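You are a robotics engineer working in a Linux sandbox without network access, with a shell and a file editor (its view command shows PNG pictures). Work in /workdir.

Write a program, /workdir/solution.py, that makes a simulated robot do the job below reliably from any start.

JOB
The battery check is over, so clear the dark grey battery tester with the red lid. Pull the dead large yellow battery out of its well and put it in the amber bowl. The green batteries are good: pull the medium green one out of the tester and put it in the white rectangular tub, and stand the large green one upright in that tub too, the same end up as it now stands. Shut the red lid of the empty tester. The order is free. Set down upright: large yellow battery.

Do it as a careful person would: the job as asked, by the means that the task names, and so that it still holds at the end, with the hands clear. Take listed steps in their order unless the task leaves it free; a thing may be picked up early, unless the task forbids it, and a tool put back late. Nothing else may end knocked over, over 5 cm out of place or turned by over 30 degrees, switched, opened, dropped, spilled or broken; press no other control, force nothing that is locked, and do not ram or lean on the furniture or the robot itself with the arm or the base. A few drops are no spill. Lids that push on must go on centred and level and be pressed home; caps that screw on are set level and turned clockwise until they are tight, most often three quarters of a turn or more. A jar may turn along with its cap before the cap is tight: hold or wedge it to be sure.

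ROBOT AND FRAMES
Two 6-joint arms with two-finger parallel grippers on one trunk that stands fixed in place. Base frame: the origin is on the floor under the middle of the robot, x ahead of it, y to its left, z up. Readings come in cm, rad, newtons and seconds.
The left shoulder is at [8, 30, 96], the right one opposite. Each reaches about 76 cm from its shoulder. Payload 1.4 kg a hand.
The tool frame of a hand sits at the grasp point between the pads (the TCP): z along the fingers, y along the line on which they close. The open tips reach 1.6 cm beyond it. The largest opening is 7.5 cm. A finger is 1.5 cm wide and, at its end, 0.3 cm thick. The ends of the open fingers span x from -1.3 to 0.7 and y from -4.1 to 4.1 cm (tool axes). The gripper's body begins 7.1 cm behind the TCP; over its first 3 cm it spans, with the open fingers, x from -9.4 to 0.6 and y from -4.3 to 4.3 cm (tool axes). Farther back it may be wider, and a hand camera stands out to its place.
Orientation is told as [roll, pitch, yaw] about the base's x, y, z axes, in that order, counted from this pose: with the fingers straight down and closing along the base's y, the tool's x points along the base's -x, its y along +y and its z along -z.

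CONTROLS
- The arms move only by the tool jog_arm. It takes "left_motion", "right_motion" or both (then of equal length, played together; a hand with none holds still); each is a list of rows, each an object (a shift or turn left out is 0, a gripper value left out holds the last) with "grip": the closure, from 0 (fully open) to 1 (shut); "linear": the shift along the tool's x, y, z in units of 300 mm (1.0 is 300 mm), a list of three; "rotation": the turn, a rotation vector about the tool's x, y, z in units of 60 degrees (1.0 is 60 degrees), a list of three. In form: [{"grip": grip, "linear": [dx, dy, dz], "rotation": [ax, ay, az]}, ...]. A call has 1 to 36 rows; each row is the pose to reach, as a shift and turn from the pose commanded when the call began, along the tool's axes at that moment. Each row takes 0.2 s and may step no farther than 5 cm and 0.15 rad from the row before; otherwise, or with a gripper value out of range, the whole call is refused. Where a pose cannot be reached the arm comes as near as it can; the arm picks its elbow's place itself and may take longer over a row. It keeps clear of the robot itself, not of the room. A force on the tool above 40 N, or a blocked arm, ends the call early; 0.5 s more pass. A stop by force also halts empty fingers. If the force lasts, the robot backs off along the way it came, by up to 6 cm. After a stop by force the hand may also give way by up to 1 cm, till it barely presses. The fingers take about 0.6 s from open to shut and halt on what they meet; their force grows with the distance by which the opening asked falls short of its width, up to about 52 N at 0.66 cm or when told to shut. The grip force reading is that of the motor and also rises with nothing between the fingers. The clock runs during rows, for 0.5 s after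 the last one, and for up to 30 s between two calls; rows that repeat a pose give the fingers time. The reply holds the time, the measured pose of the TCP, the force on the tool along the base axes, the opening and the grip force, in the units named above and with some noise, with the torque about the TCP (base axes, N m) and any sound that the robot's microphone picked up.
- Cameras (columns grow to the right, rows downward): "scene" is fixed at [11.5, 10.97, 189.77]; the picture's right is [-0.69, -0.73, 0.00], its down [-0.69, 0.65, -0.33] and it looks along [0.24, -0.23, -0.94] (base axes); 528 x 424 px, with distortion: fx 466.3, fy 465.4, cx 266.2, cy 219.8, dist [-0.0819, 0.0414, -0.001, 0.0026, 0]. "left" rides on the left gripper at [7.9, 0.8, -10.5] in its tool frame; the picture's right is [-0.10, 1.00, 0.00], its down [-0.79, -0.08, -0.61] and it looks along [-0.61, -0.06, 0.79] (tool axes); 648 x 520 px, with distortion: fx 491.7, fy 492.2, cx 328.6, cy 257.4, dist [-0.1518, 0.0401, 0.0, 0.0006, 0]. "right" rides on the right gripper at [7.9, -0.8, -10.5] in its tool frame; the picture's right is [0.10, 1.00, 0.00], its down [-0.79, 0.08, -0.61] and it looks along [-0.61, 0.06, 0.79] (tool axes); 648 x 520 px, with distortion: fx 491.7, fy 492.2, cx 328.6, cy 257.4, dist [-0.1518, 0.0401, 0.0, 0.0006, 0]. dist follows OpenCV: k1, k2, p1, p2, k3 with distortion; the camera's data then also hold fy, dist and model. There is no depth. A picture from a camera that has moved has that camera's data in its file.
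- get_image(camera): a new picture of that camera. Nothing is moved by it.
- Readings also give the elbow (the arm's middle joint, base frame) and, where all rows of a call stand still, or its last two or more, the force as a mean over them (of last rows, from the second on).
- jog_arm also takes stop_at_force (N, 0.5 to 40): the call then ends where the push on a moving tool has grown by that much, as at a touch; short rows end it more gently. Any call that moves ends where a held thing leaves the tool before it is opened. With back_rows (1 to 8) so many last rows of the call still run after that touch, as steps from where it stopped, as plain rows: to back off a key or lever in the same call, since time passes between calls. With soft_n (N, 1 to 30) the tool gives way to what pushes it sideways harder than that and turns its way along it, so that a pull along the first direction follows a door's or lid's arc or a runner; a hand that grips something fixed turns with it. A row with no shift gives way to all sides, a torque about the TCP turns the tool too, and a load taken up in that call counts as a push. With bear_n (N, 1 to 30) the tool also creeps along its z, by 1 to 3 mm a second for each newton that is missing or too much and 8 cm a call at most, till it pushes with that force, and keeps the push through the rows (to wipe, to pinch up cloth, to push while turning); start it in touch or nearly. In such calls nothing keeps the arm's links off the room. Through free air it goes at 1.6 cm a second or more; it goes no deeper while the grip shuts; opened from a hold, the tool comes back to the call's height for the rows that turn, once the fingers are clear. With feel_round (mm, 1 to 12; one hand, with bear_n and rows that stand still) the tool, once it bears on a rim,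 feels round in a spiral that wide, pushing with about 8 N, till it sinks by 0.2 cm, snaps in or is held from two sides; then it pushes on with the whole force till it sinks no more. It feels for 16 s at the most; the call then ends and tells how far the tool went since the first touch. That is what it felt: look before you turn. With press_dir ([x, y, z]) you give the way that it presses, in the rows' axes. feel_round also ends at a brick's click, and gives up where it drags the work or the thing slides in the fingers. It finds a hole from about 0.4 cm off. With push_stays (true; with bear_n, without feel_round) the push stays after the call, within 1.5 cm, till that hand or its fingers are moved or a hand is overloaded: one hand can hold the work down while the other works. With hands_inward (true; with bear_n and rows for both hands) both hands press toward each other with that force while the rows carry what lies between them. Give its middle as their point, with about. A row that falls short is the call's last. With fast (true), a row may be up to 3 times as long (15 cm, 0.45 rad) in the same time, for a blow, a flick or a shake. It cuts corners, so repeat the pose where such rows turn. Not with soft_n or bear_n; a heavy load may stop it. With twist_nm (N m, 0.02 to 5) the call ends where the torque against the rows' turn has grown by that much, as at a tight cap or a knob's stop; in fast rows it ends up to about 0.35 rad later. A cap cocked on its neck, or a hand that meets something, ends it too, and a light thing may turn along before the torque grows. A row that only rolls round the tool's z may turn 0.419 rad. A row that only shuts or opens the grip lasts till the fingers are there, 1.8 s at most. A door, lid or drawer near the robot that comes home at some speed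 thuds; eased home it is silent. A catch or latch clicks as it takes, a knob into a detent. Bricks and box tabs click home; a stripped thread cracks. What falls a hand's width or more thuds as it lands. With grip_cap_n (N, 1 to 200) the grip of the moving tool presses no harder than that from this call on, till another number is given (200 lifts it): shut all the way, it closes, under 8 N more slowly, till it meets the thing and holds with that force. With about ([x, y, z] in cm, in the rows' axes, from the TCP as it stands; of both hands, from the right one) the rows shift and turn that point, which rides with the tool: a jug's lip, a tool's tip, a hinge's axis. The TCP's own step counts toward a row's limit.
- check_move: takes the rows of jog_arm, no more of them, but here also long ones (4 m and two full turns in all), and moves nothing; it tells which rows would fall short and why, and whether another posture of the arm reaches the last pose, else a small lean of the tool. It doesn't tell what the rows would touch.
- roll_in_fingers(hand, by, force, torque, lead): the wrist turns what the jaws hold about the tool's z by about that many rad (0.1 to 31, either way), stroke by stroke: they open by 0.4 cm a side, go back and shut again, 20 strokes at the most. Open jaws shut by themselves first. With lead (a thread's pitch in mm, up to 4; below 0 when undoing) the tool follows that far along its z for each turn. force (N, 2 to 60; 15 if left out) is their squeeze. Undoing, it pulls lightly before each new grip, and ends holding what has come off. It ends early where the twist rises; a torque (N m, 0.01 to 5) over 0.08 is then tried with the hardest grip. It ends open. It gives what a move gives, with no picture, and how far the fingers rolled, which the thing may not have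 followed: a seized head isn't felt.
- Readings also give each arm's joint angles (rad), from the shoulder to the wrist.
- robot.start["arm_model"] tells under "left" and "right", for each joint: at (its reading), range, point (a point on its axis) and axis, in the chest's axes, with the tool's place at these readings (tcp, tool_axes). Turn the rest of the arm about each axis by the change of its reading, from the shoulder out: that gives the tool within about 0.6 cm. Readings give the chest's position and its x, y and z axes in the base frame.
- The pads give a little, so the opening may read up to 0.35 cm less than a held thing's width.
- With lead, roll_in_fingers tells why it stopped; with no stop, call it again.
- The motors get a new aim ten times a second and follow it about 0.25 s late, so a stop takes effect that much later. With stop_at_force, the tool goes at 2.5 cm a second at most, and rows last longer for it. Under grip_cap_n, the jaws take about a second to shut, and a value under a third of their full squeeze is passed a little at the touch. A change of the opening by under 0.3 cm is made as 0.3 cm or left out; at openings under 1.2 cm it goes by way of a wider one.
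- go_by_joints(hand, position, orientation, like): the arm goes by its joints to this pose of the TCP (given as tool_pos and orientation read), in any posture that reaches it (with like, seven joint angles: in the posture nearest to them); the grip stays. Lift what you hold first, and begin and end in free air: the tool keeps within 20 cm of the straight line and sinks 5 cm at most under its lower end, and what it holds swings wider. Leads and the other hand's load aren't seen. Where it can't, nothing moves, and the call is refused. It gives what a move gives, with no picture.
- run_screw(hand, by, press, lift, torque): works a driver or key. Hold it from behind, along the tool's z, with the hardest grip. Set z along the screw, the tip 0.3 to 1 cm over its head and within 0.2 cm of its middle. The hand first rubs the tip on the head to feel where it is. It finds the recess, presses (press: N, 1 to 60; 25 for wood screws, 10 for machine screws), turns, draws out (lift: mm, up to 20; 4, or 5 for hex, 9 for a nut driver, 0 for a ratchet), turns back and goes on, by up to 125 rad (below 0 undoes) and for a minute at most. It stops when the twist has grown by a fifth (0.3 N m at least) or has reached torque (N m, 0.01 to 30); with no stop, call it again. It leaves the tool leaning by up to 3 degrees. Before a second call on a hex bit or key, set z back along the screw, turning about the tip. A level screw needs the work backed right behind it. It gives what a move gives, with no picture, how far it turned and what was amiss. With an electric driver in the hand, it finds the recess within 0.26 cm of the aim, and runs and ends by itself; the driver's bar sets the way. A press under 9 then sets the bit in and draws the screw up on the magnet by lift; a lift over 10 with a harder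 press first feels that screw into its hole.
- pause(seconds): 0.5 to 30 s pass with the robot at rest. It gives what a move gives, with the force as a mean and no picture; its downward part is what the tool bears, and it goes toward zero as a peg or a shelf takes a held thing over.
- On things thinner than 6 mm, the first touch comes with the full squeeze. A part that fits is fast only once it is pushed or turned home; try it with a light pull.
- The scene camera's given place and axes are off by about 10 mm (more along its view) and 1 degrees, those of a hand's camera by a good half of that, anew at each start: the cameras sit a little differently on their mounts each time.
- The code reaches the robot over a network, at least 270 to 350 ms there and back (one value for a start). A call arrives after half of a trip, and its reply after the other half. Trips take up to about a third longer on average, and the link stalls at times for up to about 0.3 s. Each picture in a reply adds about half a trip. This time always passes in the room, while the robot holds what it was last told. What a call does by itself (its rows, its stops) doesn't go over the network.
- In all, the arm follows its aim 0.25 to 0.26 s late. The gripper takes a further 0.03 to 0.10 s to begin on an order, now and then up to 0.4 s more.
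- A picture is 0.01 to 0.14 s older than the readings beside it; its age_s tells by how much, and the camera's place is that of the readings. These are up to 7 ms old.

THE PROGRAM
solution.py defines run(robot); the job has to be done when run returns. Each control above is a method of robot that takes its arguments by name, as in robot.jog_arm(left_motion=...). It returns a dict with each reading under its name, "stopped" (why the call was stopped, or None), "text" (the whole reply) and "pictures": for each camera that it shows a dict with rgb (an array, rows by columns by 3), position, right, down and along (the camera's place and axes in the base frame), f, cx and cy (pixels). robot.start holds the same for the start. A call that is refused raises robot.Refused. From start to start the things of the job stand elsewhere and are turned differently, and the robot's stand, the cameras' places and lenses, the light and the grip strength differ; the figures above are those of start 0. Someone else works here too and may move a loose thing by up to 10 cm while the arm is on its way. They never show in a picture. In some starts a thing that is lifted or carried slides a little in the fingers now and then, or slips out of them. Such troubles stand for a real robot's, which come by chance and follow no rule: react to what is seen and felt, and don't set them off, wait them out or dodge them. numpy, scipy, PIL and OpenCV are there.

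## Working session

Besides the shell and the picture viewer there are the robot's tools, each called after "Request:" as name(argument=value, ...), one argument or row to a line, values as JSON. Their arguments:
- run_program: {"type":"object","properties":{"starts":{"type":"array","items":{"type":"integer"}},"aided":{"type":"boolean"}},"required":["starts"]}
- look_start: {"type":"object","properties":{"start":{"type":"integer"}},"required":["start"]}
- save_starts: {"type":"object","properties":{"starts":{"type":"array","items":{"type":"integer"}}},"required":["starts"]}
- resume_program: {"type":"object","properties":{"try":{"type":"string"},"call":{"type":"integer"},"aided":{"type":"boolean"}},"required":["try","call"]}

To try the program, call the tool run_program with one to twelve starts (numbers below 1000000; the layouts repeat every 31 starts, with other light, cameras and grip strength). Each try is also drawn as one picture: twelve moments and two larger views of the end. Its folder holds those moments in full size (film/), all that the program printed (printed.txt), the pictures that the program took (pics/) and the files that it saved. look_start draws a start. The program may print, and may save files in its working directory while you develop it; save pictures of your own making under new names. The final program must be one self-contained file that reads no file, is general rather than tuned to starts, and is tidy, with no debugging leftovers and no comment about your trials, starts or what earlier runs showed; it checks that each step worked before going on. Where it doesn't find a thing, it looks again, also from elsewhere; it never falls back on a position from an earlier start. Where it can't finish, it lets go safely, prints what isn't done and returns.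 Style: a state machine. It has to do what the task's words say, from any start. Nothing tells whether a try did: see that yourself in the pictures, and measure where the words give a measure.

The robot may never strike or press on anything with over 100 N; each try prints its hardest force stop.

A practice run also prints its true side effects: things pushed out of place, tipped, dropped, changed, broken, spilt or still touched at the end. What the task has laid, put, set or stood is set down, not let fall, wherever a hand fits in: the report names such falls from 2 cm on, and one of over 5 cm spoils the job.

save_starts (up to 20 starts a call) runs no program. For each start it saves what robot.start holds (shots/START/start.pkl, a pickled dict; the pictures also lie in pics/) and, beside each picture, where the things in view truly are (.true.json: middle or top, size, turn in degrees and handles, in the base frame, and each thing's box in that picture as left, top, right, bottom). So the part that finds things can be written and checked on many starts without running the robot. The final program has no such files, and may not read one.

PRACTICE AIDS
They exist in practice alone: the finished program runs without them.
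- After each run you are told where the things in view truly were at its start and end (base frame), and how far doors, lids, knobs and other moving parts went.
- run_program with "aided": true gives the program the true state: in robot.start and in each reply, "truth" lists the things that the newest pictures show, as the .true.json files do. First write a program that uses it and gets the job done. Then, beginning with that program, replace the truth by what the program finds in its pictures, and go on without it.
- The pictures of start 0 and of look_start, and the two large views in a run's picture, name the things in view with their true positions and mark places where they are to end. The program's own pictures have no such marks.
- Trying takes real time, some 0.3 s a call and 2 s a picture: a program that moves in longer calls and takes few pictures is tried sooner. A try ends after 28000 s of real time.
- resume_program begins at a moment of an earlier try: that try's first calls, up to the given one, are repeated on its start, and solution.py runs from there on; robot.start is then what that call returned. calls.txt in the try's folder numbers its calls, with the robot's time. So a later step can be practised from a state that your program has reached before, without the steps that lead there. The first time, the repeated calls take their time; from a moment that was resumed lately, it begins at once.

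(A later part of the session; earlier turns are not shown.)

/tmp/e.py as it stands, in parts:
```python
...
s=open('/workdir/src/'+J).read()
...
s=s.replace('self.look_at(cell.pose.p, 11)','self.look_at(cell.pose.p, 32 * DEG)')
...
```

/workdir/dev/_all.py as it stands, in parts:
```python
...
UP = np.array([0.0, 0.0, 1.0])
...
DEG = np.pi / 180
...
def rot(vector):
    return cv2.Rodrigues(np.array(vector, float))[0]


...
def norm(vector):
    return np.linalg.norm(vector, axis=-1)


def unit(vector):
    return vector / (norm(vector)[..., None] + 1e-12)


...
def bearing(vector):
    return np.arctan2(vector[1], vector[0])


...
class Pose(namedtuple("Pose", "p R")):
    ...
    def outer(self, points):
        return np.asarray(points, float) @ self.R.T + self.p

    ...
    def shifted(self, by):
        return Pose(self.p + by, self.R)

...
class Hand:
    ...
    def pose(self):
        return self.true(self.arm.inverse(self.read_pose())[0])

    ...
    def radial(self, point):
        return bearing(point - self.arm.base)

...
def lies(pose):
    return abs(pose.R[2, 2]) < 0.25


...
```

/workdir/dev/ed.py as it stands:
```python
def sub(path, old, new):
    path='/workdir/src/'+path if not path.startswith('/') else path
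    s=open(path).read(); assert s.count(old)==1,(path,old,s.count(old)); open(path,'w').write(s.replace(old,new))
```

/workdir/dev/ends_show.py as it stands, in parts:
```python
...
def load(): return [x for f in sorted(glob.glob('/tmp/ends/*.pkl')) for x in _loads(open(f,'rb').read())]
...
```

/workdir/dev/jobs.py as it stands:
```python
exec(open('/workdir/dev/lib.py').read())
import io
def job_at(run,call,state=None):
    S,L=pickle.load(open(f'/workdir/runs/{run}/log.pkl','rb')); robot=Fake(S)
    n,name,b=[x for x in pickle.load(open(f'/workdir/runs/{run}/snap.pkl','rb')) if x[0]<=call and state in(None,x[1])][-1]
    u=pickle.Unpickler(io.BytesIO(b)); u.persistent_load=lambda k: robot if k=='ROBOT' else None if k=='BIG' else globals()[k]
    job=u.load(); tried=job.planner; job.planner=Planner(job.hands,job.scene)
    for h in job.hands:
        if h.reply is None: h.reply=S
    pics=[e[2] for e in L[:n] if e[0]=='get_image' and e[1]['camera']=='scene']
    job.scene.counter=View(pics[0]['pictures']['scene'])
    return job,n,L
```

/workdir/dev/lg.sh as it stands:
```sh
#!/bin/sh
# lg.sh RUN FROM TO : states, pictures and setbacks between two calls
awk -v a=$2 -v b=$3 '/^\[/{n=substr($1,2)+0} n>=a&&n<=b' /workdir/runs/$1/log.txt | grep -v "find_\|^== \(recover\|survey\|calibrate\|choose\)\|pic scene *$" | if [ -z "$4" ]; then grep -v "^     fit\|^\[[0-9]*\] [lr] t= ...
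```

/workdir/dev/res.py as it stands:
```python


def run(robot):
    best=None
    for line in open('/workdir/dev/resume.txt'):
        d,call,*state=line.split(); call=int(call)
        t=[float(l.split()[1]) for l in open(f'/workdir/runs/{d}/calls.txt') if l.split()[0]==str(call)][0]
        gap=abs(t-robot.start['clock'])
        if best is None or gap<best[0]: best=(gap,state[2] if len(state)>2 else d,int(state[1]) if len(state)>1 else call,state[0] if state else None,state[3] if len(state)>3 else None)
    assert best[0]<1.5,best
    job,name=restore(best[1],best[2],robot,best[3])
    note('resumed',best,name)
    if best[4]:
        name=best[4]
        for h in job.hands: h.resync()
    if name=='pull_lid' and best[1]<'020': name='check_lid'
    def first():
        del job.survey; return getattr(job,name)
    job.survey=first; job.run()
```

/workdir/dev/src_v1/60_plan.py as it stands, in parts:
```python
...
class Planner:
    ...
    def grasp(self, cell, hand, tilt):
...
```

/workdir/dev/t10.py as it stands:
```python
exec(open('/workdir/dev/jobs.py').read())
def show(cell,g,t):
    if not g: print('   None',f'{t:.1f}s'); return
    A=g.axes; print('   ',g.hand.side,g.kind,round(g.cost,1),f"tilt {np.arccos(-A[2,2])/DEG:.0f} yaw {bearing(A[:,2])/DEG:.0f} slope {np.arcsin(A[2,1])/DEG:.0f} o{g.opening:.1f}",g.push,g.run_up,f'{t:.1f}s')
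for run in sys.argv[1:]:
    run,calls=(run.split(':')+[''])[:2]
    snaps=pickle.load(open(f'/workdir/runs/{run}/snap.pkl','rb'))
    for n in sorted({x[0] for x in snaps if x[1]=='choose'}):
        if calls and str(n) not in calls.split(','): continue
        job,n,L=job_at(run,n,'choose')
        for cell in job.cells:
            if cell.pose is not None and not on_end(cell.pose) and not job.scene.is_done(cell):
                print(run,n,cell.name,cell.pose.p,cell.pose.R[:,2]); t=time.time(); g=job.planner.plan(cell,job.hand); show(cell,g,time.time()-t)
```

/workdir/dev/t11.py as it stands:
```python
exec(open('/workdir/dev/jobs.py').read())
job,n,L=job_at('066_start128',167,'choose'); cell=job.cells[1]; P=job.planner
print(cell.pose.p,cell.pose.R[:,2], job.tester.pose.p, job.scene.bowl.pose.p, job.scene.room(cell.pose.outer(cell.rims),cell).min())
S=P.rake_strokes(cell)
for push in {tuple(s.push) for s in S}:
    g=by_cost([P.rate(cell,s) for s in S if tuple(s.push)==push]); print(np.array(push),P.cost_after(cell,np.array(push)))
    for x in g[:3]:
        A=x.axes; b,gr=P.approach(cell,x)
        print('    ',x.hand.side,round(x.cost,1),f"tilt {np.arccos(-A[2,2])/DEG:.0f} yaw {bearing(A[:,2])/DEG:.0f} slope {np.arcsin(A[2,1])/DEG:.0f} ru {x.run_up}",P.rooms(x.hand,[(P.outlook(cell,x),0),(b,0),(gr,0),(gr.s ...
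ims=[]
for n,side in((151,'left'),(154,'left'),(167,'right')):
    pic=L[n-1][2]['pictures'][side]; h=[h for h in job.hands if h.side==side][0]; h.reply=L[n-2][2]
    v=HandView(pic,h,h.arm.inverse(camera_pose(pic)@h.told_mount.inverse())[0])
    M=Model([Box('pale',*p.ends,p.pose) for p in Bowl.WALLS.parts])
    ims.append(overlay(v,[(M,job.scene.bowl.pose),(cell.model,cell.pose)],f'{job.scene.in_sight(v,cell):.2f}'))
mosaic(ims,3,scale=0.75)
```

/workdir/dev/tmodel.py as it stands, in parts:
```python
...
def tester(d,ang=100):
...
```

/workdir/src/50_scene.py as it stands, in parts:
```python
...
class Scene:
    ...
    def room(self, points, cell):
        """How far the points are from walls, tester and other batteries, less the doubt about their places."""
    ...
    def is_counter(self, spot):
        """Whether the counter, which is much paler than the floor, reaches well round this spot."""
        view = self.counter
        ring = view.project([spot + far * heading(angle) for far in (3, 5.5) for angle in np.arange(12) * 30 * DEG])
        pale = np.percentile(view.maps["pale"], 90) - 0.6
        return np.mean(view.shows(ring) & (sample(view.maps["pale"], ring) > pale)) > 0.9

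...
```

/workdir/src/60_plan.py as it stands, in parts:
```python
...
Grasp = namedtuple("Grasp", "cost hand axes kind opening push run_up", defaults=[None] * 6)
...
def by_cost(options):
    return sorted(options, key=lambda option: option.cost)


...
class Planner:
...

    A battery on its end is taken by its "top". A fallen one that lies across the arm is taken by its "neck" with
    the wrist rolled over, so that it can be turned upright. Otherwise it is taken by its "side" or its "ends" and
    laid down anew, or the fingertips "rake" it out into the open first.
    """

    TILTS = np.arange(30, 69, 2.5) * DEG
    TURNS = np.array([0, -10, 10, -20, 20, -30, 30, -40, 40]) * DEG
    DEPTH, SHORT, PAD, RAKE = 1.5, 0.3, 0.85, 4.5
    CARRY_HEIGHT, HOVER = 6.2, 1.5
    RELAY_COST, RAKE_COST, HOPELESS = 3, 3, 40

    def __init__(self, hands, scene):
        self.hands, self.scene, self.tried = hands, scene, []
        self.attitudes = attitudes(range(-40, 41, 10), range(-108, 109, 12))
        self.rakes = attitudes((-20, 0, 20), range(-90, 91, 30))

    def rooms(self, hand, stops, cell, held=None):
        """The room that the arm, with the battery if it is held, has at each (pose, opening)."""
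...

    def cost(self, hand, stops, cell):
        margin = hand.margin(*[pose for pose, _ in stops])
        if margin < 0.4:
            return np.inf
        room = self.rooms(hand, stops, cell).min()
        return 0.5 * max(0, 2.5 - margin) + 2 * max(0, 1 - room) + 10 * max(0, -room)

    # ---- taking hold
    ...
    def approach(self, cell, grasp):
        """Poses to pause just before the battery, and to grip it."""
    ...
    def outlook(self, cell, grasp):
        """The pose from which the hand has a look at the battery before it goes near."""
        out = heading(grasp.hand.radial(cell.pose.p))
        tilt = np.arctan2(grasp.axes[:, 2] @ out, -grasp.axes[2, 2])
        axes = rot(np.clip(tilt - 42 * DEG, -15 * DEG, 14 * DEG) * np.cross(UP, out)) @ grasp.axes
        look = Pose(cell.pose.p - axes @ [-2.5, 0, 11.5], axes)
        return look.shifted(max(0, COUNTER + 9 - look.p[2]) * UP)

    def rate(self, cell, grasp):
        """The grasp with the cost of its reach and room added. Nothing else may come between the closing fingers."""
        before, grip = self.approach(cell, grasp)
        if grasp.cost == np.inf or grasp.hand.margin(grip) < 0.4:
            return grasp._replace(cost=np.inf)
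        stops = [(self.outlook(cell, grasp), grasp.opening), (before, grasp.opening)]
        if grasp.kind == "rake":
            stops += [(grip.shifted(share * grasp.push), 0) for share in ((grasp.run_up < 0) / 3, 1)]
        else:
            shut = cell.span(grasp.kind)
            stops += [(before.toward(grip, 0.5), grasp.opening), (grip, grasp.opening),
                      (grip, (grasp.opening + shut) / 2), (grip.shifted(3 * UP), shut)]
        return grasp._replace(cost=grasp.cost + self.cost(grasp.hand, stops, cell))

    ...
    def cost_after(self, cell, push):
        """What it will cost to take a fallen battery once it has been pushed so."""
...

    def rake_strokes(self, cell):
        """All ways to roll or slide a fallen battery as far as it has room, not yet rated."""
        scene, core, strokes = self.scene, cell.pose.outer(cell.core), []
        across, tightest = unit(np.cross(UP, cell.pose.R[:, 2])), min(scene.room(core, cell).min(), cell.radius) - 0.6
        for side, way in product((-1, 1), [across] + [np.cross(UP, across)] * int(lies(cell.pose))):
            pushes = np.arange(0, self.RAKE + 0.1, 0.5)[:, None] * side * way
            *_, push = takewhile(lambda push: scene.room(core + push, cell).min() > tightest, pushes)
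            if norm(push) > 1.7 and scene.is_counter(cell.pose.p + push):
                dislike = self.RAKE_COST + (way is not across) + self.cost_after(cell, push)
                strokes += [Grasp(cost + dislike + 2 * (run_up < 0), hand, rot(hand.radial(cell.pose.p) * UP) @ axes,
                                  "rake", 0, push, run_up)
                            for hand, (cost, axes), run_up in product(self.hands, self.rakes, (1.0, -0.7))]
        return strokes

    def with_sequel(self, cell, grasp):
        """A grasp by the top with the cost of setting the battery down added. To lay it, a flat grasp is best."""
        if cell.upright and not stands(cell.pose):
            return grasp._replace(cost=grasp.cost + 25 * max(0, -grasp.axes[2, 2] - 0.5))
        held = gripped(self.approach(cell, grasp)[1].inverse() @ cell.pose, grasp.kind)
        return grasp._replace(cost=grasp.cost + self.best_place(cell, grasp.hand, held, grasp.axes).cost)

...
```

Request:
resume_program(
  try="066_start128",
  call=151,
  aided=true,
)

```text
start 128: the program ran to its end; ended at 1114 s after 430 calls; force stops 0; side effects: none; picture: runs/067_start128/film.png
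truly, at the start (base frame, cm): large battery middle [67.0, 18.4, 95.6], turned -90.0 degrees; amber bowl middle [65.9, 33.1, 93.6], turned -92.0 degrees; medium battery middle [67.0, 14.2, 96.2], turned -90.0 degrees; battery tub middle [60.2, -13.8, 93.4], turned 73.0 degrees; large battery middle [55.6, 10.9, 94.4], turned 31.0 degrees; battery tester lid middle [70.4, 15.0, 101.3], turned to 100.0 degrees (shut 0.0, open 100.0); battery tester middle [66.2, 15.0, 95.0], turned -90.0 degrees; led candle middle [75.6, -12.7, 99.3], turned 60.0 degrees; led candle middle [74.1, 52.4, 99.4], turned 10.0 degrees; bunch of bananas middle [77.8, -37.6, 107.7], turned -90.0 degrees; banana stand middle [80.2, -35.8, 106.5], turned -90.0 degrees
truly, at the end (base frame, cm): large battery middle [63.3, 22.6, 93.0], turned 66.0 degrees; amber bowl middle [66.1, 32.4, 93.6], turned -62.0 degrees; medium battery middle [59.6, -17.1, 94.3], turned -150.0 degrees; battery tub middle [60.2, -13.8, 93.4], turned 73.0 degrees; large battery middle [60.5, -9.2, 94.8], turned -62.0 degrees; battery tester lid middle [69.2, 13.2, 99.2], turned to -0.0 degrees (shut 0.0, open 100.0); headlamp switch middle [61.7, -54.0, 98.2], slid to -0.0 (shut 0.0, open 0.2); headlamp head middle [61.0, -53.9, 95.0], turned to 0.0 degrees (shut 0.0, open 60.0); tail cap middle [60.5, -70.7, 107.2], turned -160.0 degrees; short flashlight switch middle [59.9, -68.9, 95.8], slid to -0.0 (shut 0.0, open 0.2); headlamp middle [65.4, -54.4, 95.8], turned -96.0 degrees
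truly, parts that move: battery tester lid turns from 0 (shut) to 100 (open) degrees: 100 at the start, -0 to 100 on the way, -0 at the end; two-way radio weather key slides from 0 (shut) to 2 (open) mm: -0 at the start, -0 to -0 on the way, -0 at the end; two-way radio power knob turns from 0 (shut) to 240 (open) degrees: 0 at the start, 0 to 0 on the way, 0 at the end; tap lever turns from 0 (shut) to 35 (open) degrees: 0 at the start, 0 to 0 on the way, 0 at the end; headlamp head turns from 0 (shut) to 60 (open) degrees: 0 at the start, 0 to 0 on the way, 0 at the end; two-way radio one key slides from 0 (shut) to 1 (open) mm: -0 at the start, -0 to -0 on the way, -0 at the end; two-way radio two key slides from 0 (shut) to 1 (open) mm: -0 at the start, -0 to -0 on the way, -0 at the end; two-way radio four key slides from 0 (shut) to 1 (open) mm: -0 at the start, -0 to -0 on the way, -0 at the end
reach: something is in the way of the fingers
reach: the large yellow battery has moved
reach: something is in the way of the fingers
reach: something is in the way of the fingers
aim: the large yellow battery is not where it was
aim: the large yellow battery is not where it was
aim: the large yellow battery is not where it was
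reach: something is in the way of the fingers
reach: something is in the way of the fingers
aim: the large yellow battery is not where it was
reach: the large yellow battery has moved
reach: something is in the way of the fingers
reach: something is in the way of the fingers
close: the fingers did not close on the large yellow battery alone
reach: something is in the way of the fingers
reach: something is in the way of the fingers
Not done: the large yellow battery is not set down upright in the bowl
```

```bash
cd /workdir; dev/lg.sh 067_start128 0 900 | grep -v "^\[[0-9]*\] pic \(left\|right\) *$\|end_ev\|patches\|^== search\|^== reach" | cut -c1-190 | head -70
```

```text
resumed (0.0, '066_start128', 151, 'choose', None) choose
     plan ('large yellow', ('left', 'side', 24.2))
== aim large yellow side o5.4 ruNone push None left t -44 tilt 48 yaw -32 slope 4 skew 13 at [63.51 24.92 93.16] up [-0.92  0.38 -0.05]
[3] pic left bowl[65.9, 33.2, 93.6] large[60.5, -9.2, 94.8] large[62.6, 24.2, 93.1]t90 lid[70.3, 15.0, 101.3]a100.0 medium[66.8, 14.2, 96.2] tester[66.0, 14.9, 95.0] tub[60.2, -13.8, 93.4]
!! SETBACK reach something is in the way of the fingers
[20] pic scene large[62.6, 24.2, 93.0]t90
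== examine large yellow 
     plan ('large yellow', ('left', 'side', 26.6))
== aim large yellow side o5.6 ruNone push None left t -55 tilt 36 yaw -22 slope 13 skew 18 at [63.59 24.78 93.17] up [-0.92  0.39 -0.05]
     plan ('large yellow', ('left', 'side', 27.1))
== aim large yellow side o5.6 ruNone push None left t -52 tilt 36 yaw -22 slope 13 skew 16 at [62.68 25.2  92.92] up [-0.92  0.39 -0.  ]
!! SETBACK reach the large yellow has moved
     plan ('large yellow', ('left', 'side', 27.7))
== aim large yellow side o4.9 ruNone push None left t -52 tilt 41 yaw -20 slope 0 skew 1 at [63.45 24.83 93.13] up [-0.93  0.38 -0.05]
!! SETBACK reach something is in the way of the fingers
[66] pic scene bowl[65.9, 33.1, 93.6] large[62.7, 24.2, 93.0]t90
     plan ('large yellow', ('left', 'side', 28.1))
== aim large yellow side o5.1 ruNone push None left t -57 tilt 35 yaw -5 slope 13 skew 7 at [63.39 25.05 93.01] up [-0.95  0.31 -0.03]
!! SETBACK reach something is in the way of the fingers
== examine large yellow 
     plan ('large yellow', ('left', 'side', 34.2))
== aim large yellow side o5.6 ruNone push None left t -44 tilt 52 yaw -45 slope -11 skew 17 at [63.04 24.33 93.21] up [-0.95  0.31 -0.04]
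!! SETBACK aim the large yellow is not where it was
     plan ('large yellow', ('left', 'side', 32.0))
== aim large yellow side o5.8 ruNone push None left t -42 tilt 48 yaw -33 slope 4 skew 20 at [62.8  24.75 93.07] up [-0.96  0.28 -0.02]
!! SETBACK aim the large yellow is not where it was
     plan ('large yellow', ('left', 'side', 29.9))
== aim large yellow side o6.0 ruNone push None left t -53 tilt 36 yaw -22 slope 13 skew 23 at [63.52 24.86 93.11] up [-0.96  0.29 -0.04]
!! SETBACK aim the large yellow is not where it was
     plan ('large yellow', ('left', 'side', 31.8))
== aim large yellow side o5.0 ruNone push None left t -51 tilt 41 yaw -20 slope 0 skew 3 at [63.35 25.03 93.02] up [-0.95  0.3  -0.03]
!! SETBACK reach something is in the way of the fingers
     plan ('large yellow', ('left', 'side', 35.3))
== aim large yellow side o5.0 ruNone push None left t -52 tilt 44 yaw -35 slope -15 skew 4 at [62.81 24.63 93.11] up [-0.97  0.24 -0.04]
!! SETBACK reach something is in the way of the fingers
[181] pic scene bowl[65.9, 32.9, 93.6] large[62.7, 23.8, 93.0]t90
     plan ('large yellow', ('left', 'side', 37.4))
== aim large yellow side o6.1 ruNone push None left t -43 tilt 48 yaw -33 slope 4 skew 24 at [63.44 24.12 93.13] up [-0.98  0.21 -0.05]
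!! SETBACK aim the large yellow is not where it was
     plan ('large yellow', ('left', 'side', 35.0))
== aim large yellow side o6.3 ruNone push None left t -51 tilt 36 yaw -22 slope 13 skew 28 at [63.34 24.6  93.01] up [-0.98  0.22 -0.02]
!! SETBACK reach the large yellow has moved
     plan ('large yellow', ('left', 'side', 39.6))
== aim large yellow side o5.1 ruNone push None left t -52 tilt 44 yaw -35 slope -15 skew 6 at [62.89 24.36 93.06] up [-0.98  0.2  -0.04]
!! SETBACK reach something is in the way of the fingers
[240] pic scene bowl[65.8, 32.7, 93.6] large[62.6, 23.4, 93.0]t90
     plan ('large yellow', ('left', 'side', 38.0))
== aim large yellow side o5.2 ruNone push None left t -52 tilt 41 yaw -21 slope 0 skew 9 at [63.58 24.02 93.14] up [-0.98  0.21 -0.04]
!! SETBACK reach something is in the way of the fingers
[265] pic scene bowl[65.6, 32.6, 93.6] large[62.6, 23.2, 93.0]t90
== examine large yellow 
     plan ('large yellow', ('left', 'side', 36.9))
== aim large yellow side o5.4 ruNone push None left t -30 tilt 61 yaw -18 slope 16 skew 13 at [63.58 23.75 93.16] up [-0.97  0.24 -0.06]
== close large yellow 
!! SETBACK close the fingers did not close on the large yellow alone
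[290] pic scene bowl[66.5, 32.6, 93.6] large[63.3, 22.5, 93.0]t90 lid[70.8, 14.0, 101.3]a100.0 medium[67.4, 13.2, 96.2]
[293] pic left tester[66.5, 13.9, 95.0]
== examine large yellow 
     plan ('large yellow', ('left', 'side', 37.6))
== aim large yellow side o5.5 ruNone push None left t -54 tilt 46 yaw 7 slope 15 skew 15 at [64.13 23.07 93.18] up [-0.9   0.43 -0.06]
[302] pic left bowl[66.7, 32.8, 93.6]
!! SETBACK reach something is in the way of the fingers
[312] pic scene bowl[66.5, 32.7, 93.6] lid[72.1, 12.6, 101.3]a100.0 medium[68.5, 12.4, 96.2]
[315] pic left tester[67.8, 13.2, 95.0]
== examine large yellow 
     plan ('large yellow', ('left', 'side', 39.3))
== aim large yellow side o4.9 ruNone push None left t -51 tilt 45 yaw -7 slope 17 skew 0 at [64.08 23.02 93.22] up [-0.9   0.43 -0.05]
[327] pic left bowl[66.6, 32.7, 93.6]
!! SETBACK reach something is in the way of the fingers
[342] pic scene bowl[66.1, 32.4, 93.6] large[63.3, 22.6, 93.0]t90
```

```bash
cd /workdir && python3 - <<'E'
import sys; sys.path.insert(0,'/workdir/dev')
from ed import sub
old=open('/workdir/src/60_plan.py').read()
a=old.index('    def rake_strokes'); b=old.index('    def with_sequel')
sub('60_plan.py',old[a:b],'''    def rake_strokes(self, cell):
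        """All ways to roll or slide a fallen battery as far as it has room, not yet rated."""
        scene, core, strokes = self.scene, cell.pose.outer(cell.core), []
        across, tightest = unit(np.cross(UP, cell.pose.R[:, 2])), min(scene.room(core, cell).min(), cell.radius) - 0.6
        ways = [(across, self.ROLL, 0)] + [(np.cross(UP, across), self.SLIDE, 1)] * int(lies(cell.pose))
        for (way, most, dislike), side in product(ways, (-1, 1)):
            pushes = np.arange(0, most + 0.1, 0.5)[:, None] * side * way
            *_, push = takewhile(lambda push: scene.room(core + push, cell).min() > tightest, pushes)
            if norm(push) > 1.7 and scene.is_counter(cell.pose.p + push):
                dislike += self.RAKE_COST + self.cost_after(cell, push)
                strokes += [Grasp(cost + dislike + 2 * (run_up < 0), hand, rot(hand.radial(cell.pose.p) * UP) @ axes,
                                  "rake", 0, push, run_up)
                            for hand, (cost, axes), run_up in product(self.hands, self.rakes, (1.0, -0.7))]
        return strokes

''')
sub('60_plan.py','DEPTH, SHORT, PAD, RAKE = 1.5, 0.3, 0.85, 4.5','DEPTH, SHORT, PAD, ROLL, SLIDE = 1.5, 0.3, 0.85, 4.5, 8')
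sub('60_plan.py','for share in ((grasp.run_up < 0) / 3, 1)]','for share in ((grasp.run_up < 0) / 4, 0.5, 1)]')
sub('60_plan.py','+ 10 * max(0, -room)\n','+ 10 * max(0, -room) + 30 * max(0, -0.8 - room)\n')
E
python3 dev/t11.py; python3 dev/t10.py 066_start128:123,151,167 066_start98:256,343,363,404 066_start94:292; grep -n "RAKE" src/*
```

```text
[62.85 24.81 93.15] [-0.92  0.38 -0.03] [70.75 15.66 91.4 ] [67.   33.75 91.4 ] -1.856969306884246
[-7.38  3.08 -0.  ] 8.726982771142314
     left 25.9 tilt 53 yaw 20 slope -11 ru 1.0 [ 7.7   0.02 -0.5   0.18]
     left 26.1 tilt 57 yaw 19 slope -14 ru 1.0 [ 7.7   0.01 -0.54  0.15]
     left 26.4 tilt 48 yaw 22 slope -8 ru 1.0 [ 7.7   0.02 -0.47  0.18]
066_start128 123 large yellow battery [61.56 23.22 94.63] [-0.35  0.63 -0.69]
    left rake 10.3 tilt 40 yaw -7 slope 0 o0.0 [-3.93 -2.19  0.  ] -0.7 1.4s
066_start128 151 large yellow battery [63.51 24.92 93.16] [-0.92  0.38 -0.05]
    left side 34.7 tilt 36 yaw -22 slope 13 o5.7 None None 1.2s
066_start128 167 large yellow battery [62.85 24.81 93.15] [-0.92  0.38 -0.03]
    left rake 26.3 tilt 53 yaw 20 slope -11 o0.0 [-7.38  3.08 -0.  ] 1.0 1.0s
066_start98 256 medium green battery [61.08 -4.64 92.72] [ 0.47 -0.88  0.01]
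    left rake 9.2 tilt 65 yaw -32 slope -52 o0.0 [-3.8   7.04  0.  ] 1.0 1.0s
066_start98 343 medium green battery [61.17 -4.37 92.72] [ 0.48 -0.87 -0.04]
    left rake 8.6 tilt 50 yaw -32 slope -50 o0.0 [-3.87  7.    0.  ] 1.0 0.9s
066_start98 363 medium green battery [57.78 -6.63 92.83] [ 0.69 -0.72  0.03]
    left rake 18.6 tilt 62 yaw -58 slope -36 o0.0 [-5.53  5.78  0.  ] -0.7 1.9s
066_start98 404 medium green battery [57.93 -6.18 92.83] [ 0.7  -0.71  0.02]
    left rake 13.3 tilt 62 yaw -58 slope -57 o0.0 [-5.6   5.71  0.  ] 1.0 1.9s
066_start94 292 medium green battery [63.16  4.04 92.68] [ 0.94 -0.34  0.08]
    left rake 9.5 tilt 60 yaw -24 slope 49 o0.0 [-7.51  2.75  0.  ] -0.7 0.7s
src/60_plan.py:61:    RELAY_COST, RAKE_COST, HOPELESS = 3, 3, 40
src/60_plan.py:195:                dislike += self.RAKE_COST + self.cost_after(cell, push)
src/60_plan.py:220:        if not on_end(cell.pose) and best.cost > self.RAKE_COST + 2:
```

```bash
cd /workdir && python3 - <<'E'
import sys; sys.path.insert(0,'/workdir/dev')
from ed import sub
sub('60_plan.py','''scene.room(core + push, cell).min() > tightest, pushes)''','''scene.room(core + push, cell).min() + norm(push) / 4 > tightest, pushes)''')
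sub('60_plan.py','''"""All ways to roll or slide a fallen battery as far as it has room, not yet rated."""''','''"""All ways, not yet rated, to roll or slide a fallen battery until it more than grazes something."""''')
sub('60_plan.py','3, 3, 40','3, 3, 35')
E
awk 'length>120 {print FILENAME": "FNR}' src/*; python3 dev/t10.py 066_start128:151,167 066_start98:256,363; printf '066_start128 151 choose\n066_start98 256 choose\n066_start94 292 choose\n066_start95 238 choose\n' > dev/resume.txt;  ./mk.sh dev/res.py
```

```text
066_start128 151 large yellow battery [63.51 24.92 93.16] [-0.92  0.38 -0.05]
    left side 34.7 tilt 36 yaw -22 slope 13 o5.7 None None 1.2s
066_start128 167 large yellow battery [62.85 24.81 93.15] [-0.92  0.38 -0.03]
    left rake 26.3 tilt 53 yaw 20 slope -11 o0.0 [-7.38  3.08 -0.  ] 1.0 0.9s
066_start98 256 medium green battery [61.08 -4.64 92.72] [ 0.47 -0.88  0.01]
    left rake 9.2 tilt 65 yaw -32 slope -52 o0.0 [-3.8   7.04  0.  ] 1.0 1.0s
066_start98 363 medium green battery [57.78 -6.63 92.83] [ 0.69 -0.72  0.03]
    left rake 18.6 tilt 62 yaw -58 slope -36 o0.0 [-5.53  5.78  0.  ] -0.7 1.9s
2216 solution.py
```

Request:
resume_program(
  try="066_start128",
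  call=151,
  aided=true,
)

```text
start 128: the program ran to its end; ended at 536 s after 127 calls; force stops 0; side effects: none; picture: runs/068_start128/film.png
truly, at the start (base frame, cm): large battery middle [67.0, 18.4, 95.6], turned -90.0 degrees; amber bowl middle [65.9, 33.1, 93.6], turned -92.0 degrees; medium battery middle [67.0, 14.2, 96.2], turned -90.0 degrees; battery tub middle [60.2, -13.8, 93.4], turned 73.0 degrees; large battery middle [55.6, 10.9, 94.4], turned 31.0 degrees; battery tester lid middle [70.4, 15.0, 101.3], turned to 100.0 degrees (shut 0.0, open 100.0); battery tester middle [66.2, 15.0, 95.0], turned -90.0 degrees; led candle middle [75.6, -12.7, 99.3], turned 60.0 degrees; led candle middle [74.1, 52.4, 99.4], turned 10.0 degrees; bunch of bananas middle [77.8, -37.6, 107.7], turned -90.0 degrees; banana stand middle [80.2, -35.8, 106.5], turned -90.0 degrees
truly, at the end (base frame, cm): large battery middle [62.6, 24.2, 93.1], turned 68.0 degrees; amber bowl middle [65.9, 33.2, 93.6], turned -92.0 degrees; medium battery middle [59.5, -16.9, 94.3], turned -147.0 degrees; battery tub middle [60.2, -13.8, 93.4], turned 73.0 degrees; large battery middle [60.5, -9.2, 94.8], turned -62.0 degrees; battery tester lid middle [67.5, 15.1, 99.2], turned to -0.0 degrees (shut 0.0, open 100.0); headlamp switch middle [61.7, -54.0, 98.2], slid to -0.0 (shut 0.0, open 0.2); headlamp head middle [61.0, -53.9, 95.0], turned to 0.0 degrees (shut 0.0, open 60.0); tail cap middle [60.5, -70.7, 107.2], turned -160.0 degrees; short flashlight switch middle [59.9, -68.9, 95.8], slid to -0.0 (shut 0.0, open 0.2)
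truly, parts that move: battery tester lid turns from 0 (shut) to 100 (open) degrees: 100 at the start, -0 to 100 on the way, -0 at the end; headlamp switch slides from 0 (shut) to 2 (open) mm: -0 at the start, -0 to -0 on the way, -0 at the end; headlamp head turns from 0 (shut) to 60 (open) degrees: 0 at the start, 0 to 0 on the way, 0 at the end; short flashlight switch slides from 0 (shut) to 2 (open) mm: -0 at the start, -0 to -0 on the way, -0 at the end; tap lever turns from 0 (shut) to 35 (open) degrees: 0 at the start, 0 to 0 on the way, 0 at the end; two-way radio weather key slides from 0 (shut) to 2 (open) mm: -0 at the start, -0 to -0 on the way, -0 at the end; two-way radio power knob turns from 0 (shut) to 240 (open) degrees: 0 at the start, 0 to 0 on the way, 0 at the end; two-way radio one key slides from 0 (shut) to 1 (open) mm: -0 at the start, -0 to -0 on the way, -0 at the end
reach: the large yellow battery has moved
choose: no hand can take the large yellow battery
choose: no hand can take the large yellow battery
choose: no hand can take the large yellow battery
choose: no hand can take the large yellow battery
Not done: the large yellow battery is not set down upright in the bowl
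```

```bash
cd /workdir; dev/lg.sh 068_start128 0 900 | grep -v "^\[[0-9]*\] pic \(left\|right\) *$\|end_ev\|patches\|^== search\|^== reach" | cut -c1-190 | head -24; cat > dev/t12.py <<'E'
exec(open('/workdir/dev/jobs.py').read())
snaps=pickle.load(open(f'/workdir/runs/068_start128/snap.pkl','rb'))
J0=job_at('066_start128',151,'choose')[0]
for n in sorted({x[0] for x in snaps if x[1]=='choose'})[:7]:
    try: job,n,L=job_at('068_start128',n,'choose')
    except Exception as e: job=J0
    job.scene.counter=J0.scene.counter
    cell=job.cells[1]; P=job.planner
    if cell.pose is None: continue
    sc=job.scene; core=cell.pose.outer(cell.core); ax=unit(cell.pose.R[:,2]*[1,1,0])
    print(n,cell.pose.p,cell.pose.R[:,2], job.tester.pose.p, sc.bowl.pose.p,[round(sc.room(core+f*ax,cell).min(),2) for f in range(9)],sc.is_counter(cell.pose.p+8*ax))
    S=P.rake_strokes(cell)
    for push in {tuple(s.push) for s in S}:
        g=by_cost([P.rate(cell,s) for s in S if tuple(s.push)==push]); x=g[0]
        A=x.axes; b,gr=P.approach(cell,x)
        print('    ',np.array(push),round(P.cost_after(cell,np.array(push)),1),x.hand.side,round(x.cost,1),f"tilt {np.arccos(-A[2,2])/DEG:.0f} yaw {bearing(A[:,2])/DEG:.0f} slope {np.arcsin(A[2,1])/DEG:.0f} ru {x.run_up}",P.rooms(x.hand,[(P.outlook(cell,x),0),(b,0),(gr,0),(gr.shifted(x.push/2),0),(gr.shifted(x.push),0)],cell))
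E
python3 dev/t12.py
```

```text
resumed (0.0, '066_start128', 151, 'choose', None) choose
     plan ('large yellow', ('left', 'side', 34.7))
== aim large yellow side o5.7 ruNone push None left t -55 tilt 36 yaw -22 slope 13 skew 18 at [63.51 24.92 93.16] up [-0.92  0.38 -0.05]
[3] pic left bowl[65.9, 33.2, 93.6] large[60.5, -9.2, 94.8] large[62.6, 24.2, 93.1]t90 lid[70.3, 15.0, 101.3]a100.0 medium[66.8, 14.2, 96.2] tester[66.0, 14.9, 95.0] tub[60.2, -13.8, 93.4]
!! SETBACK reach the large yellow has moved
== examine large yellow 
     plan ('large yellow', None)
!! SETBACK choose no hand can take the large yellow
     plan ('large yellow', None)
!! SETBACK choose no hand can take the large yellow
     plan ('large yellow', None)
!! SETBACK choose no hand can take the large yellow
     plan ('large yellow', None)
!! SETBACK choose no hand can take the large yellow
     plan ('medium green', ('left', 'top', 5.9))
== aim medium green top o3.9 ruNone push None left t 55 tilt 55 yaw -14 slope 0 skew 0 at [67.77 14.79 96.2 ] up [0. 0. 1.]
== close medium green 
== lift medium green 
[49] pic left lid[70.2, 15.2, 101.3]a100.0 medium[66.8, 14.4, 99.0]t1 tester[66.0, 15.1, 95.0]
== carry medium green 
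     route [([ 66.73,  14.92, 101.1 ]), ([ 59.3 ,   7.82, 101.08]), ([ 51.88,   0.72, 101.05]), ([ 51.88,   0.72, 101.05])]
[53] pic left medium[52.1, 0.3, 99.5]t4
== lower medium green place [52.    0.68 91.4 ] axis [ 0. -0.  1.] c4.1 False held [ 0.6  -0.02  0.83] [-0.81 -0.   -0.59]
== release medium green 
0 [63.51 24.92 93.16] [-0.92  0.38 -0.05] [70.75 15.66 91.4 ] [67.   33.75 91.4 ] [np.float64(-1.0), np.float64(-1.0), np.float64(-0.99), np.float64(-0.9), np.float64(-0.7), np.float64(-0.41), np.float64(-0.03), np.float64(0.43), np.float64(0.96)] True
     [-7.39  3.06 -0.  ] 10.1 left 40.2 tilt 44 yaw 24 slope -25 ru 1.0 [ 7.45 -0.06 -1.09 -1.11 -0.34]
14 [63.38 25.   93.04] [-0.92  0.39 -0.03] [70.75 15.66 91.4 ] [67.   33.75 91.4 ] [np.float64(-1.03), np.float64(-1.02), np.float64(-1.01), np.float64(-0.91), np.float64(-0.7), np.float64(-0.4), np.float64(-0.01), np.float64(0.45), np.float64(0.99)] True
     [-7.37  3.12 -0.  ] 10.0 left 41.6 tilt 67 yaw 17 slope -65 ru -0.7 [ 7.75 -0.72 -1.33 -0.97  0.4 ]
16 [63.62 24.79 93.17] [-0.92  0.4  -0.05] [70.75 15.66 91.4 ] [67.   33.75 91.4 ] [np.float64(-0.94), np.float64(-0.94), np.float64(-0.94), np.float64(-0.88), np.float64(-0.71), np.float64(-0.45), np.float64(-0.1), np.float64(0.33), np.float64(0.83)] True
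     [-7.33  3.2  -0.  ] 10.7 left 37.4 tilt 67 yaw 17 slope -45 ru 1.0 [ 7.92  0.04 -1.   -1.03 -0.38]
21 [63.49 24.87 93.16] [-0.92  0.38 -0.05] [70.75 15.65 91.4 ] [67.   33.75 91.4 ] [np.float64(-0.96), np.float64(-0.96), np.float64(-0.95), np.float64(-0.85), np.float64(-0.65), np.float64(-0.36), np.float64(0.02), np.float64(0.48), np.float64(1.0)] True
     [-7.39  3.05 -0.  ] 10.0 left 39.8 tilt 44 yaw 24 slope -25 ru 1.0 [ 7.48 -0.03 -1.08 -1.1  -0.29]
```

```bash
cd /workdir && python3 - <<'E'
import sys; sys.path.insert(0,'/workdir/dev')
from ed import sub
sub('60_plan.py','''    def cost(self, hand, stops, cell):
        margin = hand.margin(*[pose for pose, _ in stops])
        if margin < 0.4:
            return np.inf
        room = self.rooms(hand, stops, cell).min()
        return 0.5 * max(0, 2.5 - margin) + 2 * max(0, 1 - room) + 10 * max(0, -room) + 30 * max(0, -0.8 - room)
''','''    def cost(self, hand, stops, cell, may_graze=False):
        margin = hand.margin(*[pose for pose, _ in stops])
        if margin < 0.4:
            return np.inf
        room = self.rooms(hand, stops, cell).min()
        touch = 0 if may_graze else max(0, -0.8 - room)
        return 0.5 * max(0, 2.5 - margin) + 2 * max(0, 1 - room) + 10 * max(0, -room) + 40 * touch
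''')
sub('60_plan.py','self.cost(grasp.hand, stops, cell))','self.cost(grasp.hand, stops, cell, grasp.kind == "rake"))')
sub('60_plan.py','3, 3, 35','3, 3, 40')
E
awk 'length>120 {print FILENAME": "FNR}' src/*; python3 dev/t10.py 066_start128:151,167 ;  ./mk.sh dev/res.py
```

```text
066_start128 151 large yellow battery [63.51 24.92 93.16] [-0.92  0.38 -0.05]
    left rake 31.0 tilt 44 yaw 24 slope -25 o0.0 [-7.39  3.06 -0.  ] 1.0 1.0s
066_start128 167 large yellow battery [62.85 24.81 93.15] [-0.92  0.38 -0.03]
    left rake 25.8 tilt 53 yaw 20 slope -11 o0.0 [-7.38  3.08 -0.  ] 1.0 0.8s
2217 solution.py
```

Request:
resume_program(
  try="066_start128",
  call=151,
  aided=true,
)

```text
start 128: the program ran to its end; ended at 614 s after 178 calls; force stops 0; side effects: none; picture: runs/069_start128/film.png
truly, at the start (base frame, cm): large battery middle [67.0, 18.4, 95.6], turned -90.0 degrees; amber bowl middle [65.9, 33.1, 93.6], turned -92.0 degrees; medium battery middle [67.0, 14.2, 96.2], turned -90.0 degrees; battery tub middle [60.2, -13.8, 93.4], turned 73.0 degrees; large battery middle [55.6, 10.9, 94.4], turned 31.0 degrees; battery tester lid middle [70.4, 15.0, 101.3], turned to 100.0 degrees (shut 0.0, open 100.0); battery tester middle [66.2, 15.0, 95.0], turned -90.0 degrees; led candle middle [75.6, -12.7, 99.3], turned 60.0 degrees; led candle middle [74.1, 52.4, 99.4], turned 10.0 degrees; bunch of bananas middle [77.8, -37.6, 107.7], turned -90.0 degrees; banana stand middle [80.2, -35.8, 106.5], turned -90.0 degrees
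truly, at the end (base frame, cm): large battery middle [67.0, 33.6, 95.0], turned -145.0 degrees; amber bowl middle [66.2, 34.9, 93.6], turned -106.0 degrees; medium battery middle [59.6, -17.0, 94.3], turned -117.0 degrees; battery tub middle [60.2, -13.8, 93.4], turned 73.0 degrees; large battery middle [60.5, -9.2, 94.8], turned -62.0 degrees; battery tester lid middle [67.5, 15.2, 99.2], turned to -0.0 degrees (shut 0.0, open 100.0); headlamp switch middle [61.7, -54.0, 98.2], slid to -0.0 (shut 0.0, open 0.2); headlamp head middle [61.0, -53.9, 95.0], turned to 0.0 degrees (shut 0.0, open 60.0); tail cap middle [60.5, -70.7, 107.2], turned -160.0 degrees; short flashlight switch middle [59.9, -68.9, 95.8], slid to -0.0 (shut 0.0, open 0.2)
truly, parts that move: battery tester lid turns from 0 (shut) to 100 (open) degrees: 100 at the start, -0 to 100 on the way, -0 at the end; headlamp switch slides from 0 (shut) to 2 (open) mm: -0 at the start, -0 to -0 on the way, -0 at the end; headlamp head turns from 0 (shut) to 60 (open) degrees: 0 at the start, 0 to 0 on the way, 0 at the end; short flashlight switch slides from 0 (shut) to 2 (open) mm: -0 at the start, -0 to -0 on the way, -0 at the end; tap lever turns from 0 (shut) to 35 (open) degrees: 0 at the start, 0 to 0 on the way, 0 at the end; soap pump head slides from 0 (shut) to 14 (open) mm: -0 at the start, -0 to -0 on the way, -0 at the end; two-way radio weather key slides from 0 (shut) to 2 (open) mm: -0 at the start, -0 to -0 on the way, -0 at the end; two-way radio power knob turns from 0 (shut) to 240 (open) degrees: 0 at the start, 0 to 0 on the way, 0 at the end
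The job is done.
```

Request:
resume_program(
  try="066_start98",
  call=256,
  aided=true,
)

```text
start 98: the program ran to its end; ended at 675 s after 89 calls; force stops 0; side effects: none; picture: runs/070_start98/film.png
truly, at the start (base frame, cm): large battery middle [67.0, 8.4, 95.6], turned -90.0 degrees; amber bowl middle [54.7, 30.0, 93.6], turned 12.0 degrees; medium battery middle [67.0, 4.2, 96.2], turned -90.0 degrees; battery tub middle [57.2, -17.0, 93.4], turned 136.0 degrees; large battery middle [50.0, 3.9, 94.4], turned -118.0 degrees; battery tester lid middle [70.4, 5.0, 101.3], turned to 100.0 degrees (shut 0.0, open 100.0); led candle middle [75.6, -22.7, 99.3], turned 60.0 degrees; battery tester middle [66.2, 5.0, 95.0], turned -90.0 degrees
truly, at the end (base frame, cm): large battery middle [55.9, 28.6, 95.0], turned -80.0 degrees; amber bowl middle [54.7, 30.0, 93.6], turned 12.0 degrees; medium battery middle [55.4, -15.0, 93.1], turned -166.0 degrees; battery tub middle [56.9, -17.3, 93.4], turned 136.0 degrees; large battery middle [60.7, -18.8, 94.8], turned 25.0 degrees; battery tester lid middle [68.0, 5.9, 99.2], turned to -0.0 degrees (shut 0.0, open 100.0); headlamp switch middle [61.7, -64.0, 98.2], slid to -0.0 (shut 0.0, open 0.2); headlamp head middle [61.0, -63.9, 95.0], turned to 0.0 degrees (shut 0.0, open 60.0)
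truly, parts that move: battery tester lid turns from 0 (shut) to 100 (open) degrees: 100 at the start, -0 to 100 on the way, -0 at the end; tap lever turns from 0 (shut) to 35 (open) degrees: 0 at the start, 0 to 0 on the way, 0 at the end; two-way radio six key slides from 0 (shut) to 1 (open) mm: -0 at the start, -0 to -0 on the way, -0 at the end; two-way radio nine key slides from 0 (shut) to 1 (open) mm: -0 at the start, -0 to -0 on the way, -0 at the end; two-way radio three key slides from 0 (shut) to 1 (open) mm: -0 at the start, -0 to -0 on the way, -0 at the end; two-way radio enter key slides from 0 (shut) to 1 (open) mm: -0 at the start, -0 to -0 on the way, -0 at the end; two-way radio zero key slides from 0 (shut) to 1 (open) mm: -0 at the start, -0 to -0 on the way, -0 at the end; two-way radio clear key slides from 0 (shut) to 1 (open) mm: -0 at the start, -0 to -0 on the way, -0 at the end
The job is done.
```

Request:
resume_program(
  try="066_start95",
  call=238,
  aided=true,
)

```text
start 95: the program ran to its end; ended at 770 s after 115 calls; force stops 0; side effects: none; picture: runs/071_start95/film.png
truly, at the start (base frame, cm): large battery middle [67.0, 18.4, 95.6], turned -90.0 degrees; amber bowl middle [57.0, 40.9, 93.6], turned -159.0 degrees; medium battery middle [67.0, 14.2, 96.2], turned -90.0 degrees; battery tub middle [58.0, -15.6, 93.4], turned -20.0 degrees; large battery middle [54.0, 14.0, 94.4], turned 87.0 degrees; battery tester lid middle [70.4, 15.0, 101.3], turned to 100.0 degrees (shut 0.0, open 100.0); battery tester middle [66.2, 15.0, 95.0], turned -90.0 degrees; headlamp head middle [61.0, -53.9, 95.0], turned to 0.0 degrees (shut 0.0, open 60.0); headlamp middle [65.4, -54.4, 95.8], turned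 -96.0 degrees; led candle middle [75.6, -12.7, 99.3], turned 60.0 degrees; led candle middle [74.1, 52.4, 99.4], turned 10.0 degrees; headlamp band middle [69.0, -60.7, 93.1], its own corners [[63.3, -58.0, 91.5], [64.1, -50.4, 91.5], [64.1, -50.4, 94.7], [63.3, -58.0, 94.7]], 18% lying open; bunch of bananas middle [77.8, -37.6, 107.7], turned -90.0 degrees; banana stand middle [80.2, -35.8, 106.5], turned -90.0 degrees; led candle middle [74.4, -53.5, 100.6], turned 110.0 degrees
truly, at the end (base frame, cm): large battery middle [57.8, 40.0, 95.0], turned -65.0 degrees; amber bowl middle [57.0, 40.9, 93.6], turned -159.0 degrees; medium battery middle [53.2, -13.0, 94.3], turned -119.0 degrees; battery tub middle [58.0, -15.6, 93.4], turned -20.0 degrees; large battery middle [62.7, -15.2, 94.8], turned 82.0 degrees; battery tester lid middle [67.5, 15.4, 99.2], turned to -0.0 degrees (shut 0.0, open 100.0); headlamp switch middle [61.7, -54.0, 98.2], slid to -0.0 (shut 0.0, open 0.2); headlamp head middle [61.0, -53.9, 95.0], turned to 0.0 degrees (shut 0.0, open 60.0); tail cap middle [60.5, -70.7, 107.2], turned -160.0 degrees; headlamp middle [65.4, -54.4, 95.8], turned -96.0 degrees; short flashlight switch middle [59.9, -68.9, 95.8], slid to -0.0 (shut 0.0, open 0.2)
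truly, parts that move: battery tester lid turns from 0 (shut) to 100 (open) degrees: 100 at the start, -0 to 100 on the way, -0 at the end; headlamp head turns from 0 (shut) to 60 (open) degrees: 0 at the start, 0 to 0 on the way, 0 at the end; two-way radio talk key slides from 0 (shut) to 2 (open) mm: -0 at the start, -0 to -0 on the way, -0 at the end; two-way radio power knob turns from 0 (shut) to 240 (open) degrees: 0 at the start, 0 to 0 on the way, 0 at the end; tap lever turns from 0 (shut) to 35 (open) degrees: 0 at the start, 0 to 0 on the way, 0 at the end; headlamp switch slides from 0 (shut) to 2 (open) mm: -0 at the start, -0 to -0 on the way, -0 at the end; short flashlight switch slides from 0 (shut) to 2 (open) mm: -0 at the start, -0 to -0 on the way, -0 at the end; two-way radio seven key slides from 0 (shut) to 1 (open) mm: -0 at the start, -0 to -0 on the way, -0 at the end
The job is done.
```

Request:
resume_program(
  try="066_start94",
  call=292,
  aided=true,
)

```text
start 94: the program ran to its end; ended at 824 s after 59 calls; force stops 0; side effects: d cell1 on the floor; d cell1 was dropped, not set down; large battery was let fall 93 cm into its place; picture: runs/072_start94/film.png
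truly, at the start (base frame, cm): large battery middle [67.0, 18.4, 95.6], turned -90.0 degrees; amber bowl middle [66.9, 36.1, 93.6], turned -91.0 degrees; medium battery middle [67.0, 14.2, 96.2], turned -90.0 degrees; battery tub middle [58.6, -10.3, 93.4], turned 84.0 degrees; large battery middle [49.9, 5.0, 94.4], turned -103.0 degrees; battery tester lid middle [70.4, 15.0, 101.3], turned to 100.0 degrees (shut 0.0, open 100.0); battery tester middle [66.2, 15.0, 95.0], turned -90.0 degrees; headlamp head middle [61.0, -53.9, 95.0], turned to 0.0 degrees (shut 0.0, open 60.0); headlamp switch middle [61.7, -54.0, 98.2], slid to -0.0 (shut 0.0, open 0.2); headlamp middle [65.4, -54.4, 95.8], turned -96.0 degrees; led candle middle [75.6, -12.7, 99.3], turned 60.0 degrees; headlamp band middle [69.0, -60.7, 93.1], its own corners [[63.3, -58.0, 91.5], [64.1, -50.4, 91.5], [64.1, -50.4, 94.7], [63.3, -58.0, 94.7]], 18% lying open; led candle middle [74.1, 52.4, 99.4], turned 10.0 degrees; bunch of bananas middle [77.8, -37.6, 107.7], turned -90.0 degrees; banana stand middle [80.2, -35.8, 106.5], turned -90.0 degrees; led candle middle [74.4, -53.5, 100.6], turned 110.0 degrees
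truly, at the end (base frame, cm): large battery middle [66.6, 36.3, 95.0], turned -69.0 degrees; amber bowl middle [66.9, 36.1, 93.6], turned -91.0 degrees; medium battery middle [73.3, 2.4, 92.7], turned -105.0 degrees; battery tub middle [58.6, -10.3, 93.4], turned 84.0 degrees; battery tester lid middle [67.4, 15.2, 99.2], turned to -0.0 degrees (shut 0.0, open 100.0); headlamp switch middle [61.7, -54.0, 98.2], slid to -0.0 (shut 0.0, open 0.2); headlamp head middle [61.0, -53.9, 95.0], turned to 0.0 degrees (shut 0.0, open 60.0); headlamp middle [65.4, -54.4, 95.8], turned -96.0 degrees; tail cap middle [60.5, -70.7, 107.2], turned -160.0 degrees; short flashlight switch middle [59.9, -68.9, 95.8], slid to -0.0 (shut 0.0, open 0.2); short flashlight middle [60.5, -70.7, 98.8], turned -160.0 degrees
truly, parts that move: battery tester lid turns from 0 (shut) to 100 (open) degrees: 100 at the start, -0 to 100 on the way, -0 at the end; headlamp head turns from 0 (shut) to 60 (open) degrees: 0 at the start, 0 to 0 on the way, 0 at the end; headlamp switch slides from 0 (shut) to 2 (open) mm: -0 at the start, -0 to -0 on the way, -0 at the end; tap lever turns from 0 (shut) to 35 (open) degrees: 0 at the start, 0 to 0 on the way, 0 at the end; short flashlight switch slides from 0 (shut) to 2 (open) mm: -0 at the start, -0 to -0 on the way, -0 at the end; two-way radio talk key slides from 0 (shut) to 2 (open) mm: -0 at the start, -0 to -0 on the way, -0 at the end
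choose: no hand can take the medium green battery
choose: no hand can take the medium green battery
choose: no hand can take the medium green battery
choose: no hand can take the medium green battery
choose: no hand can take the medium green battery
Not done: the large green battery is not set down upright in the tub; the medium green battery is not set down in the tub
```

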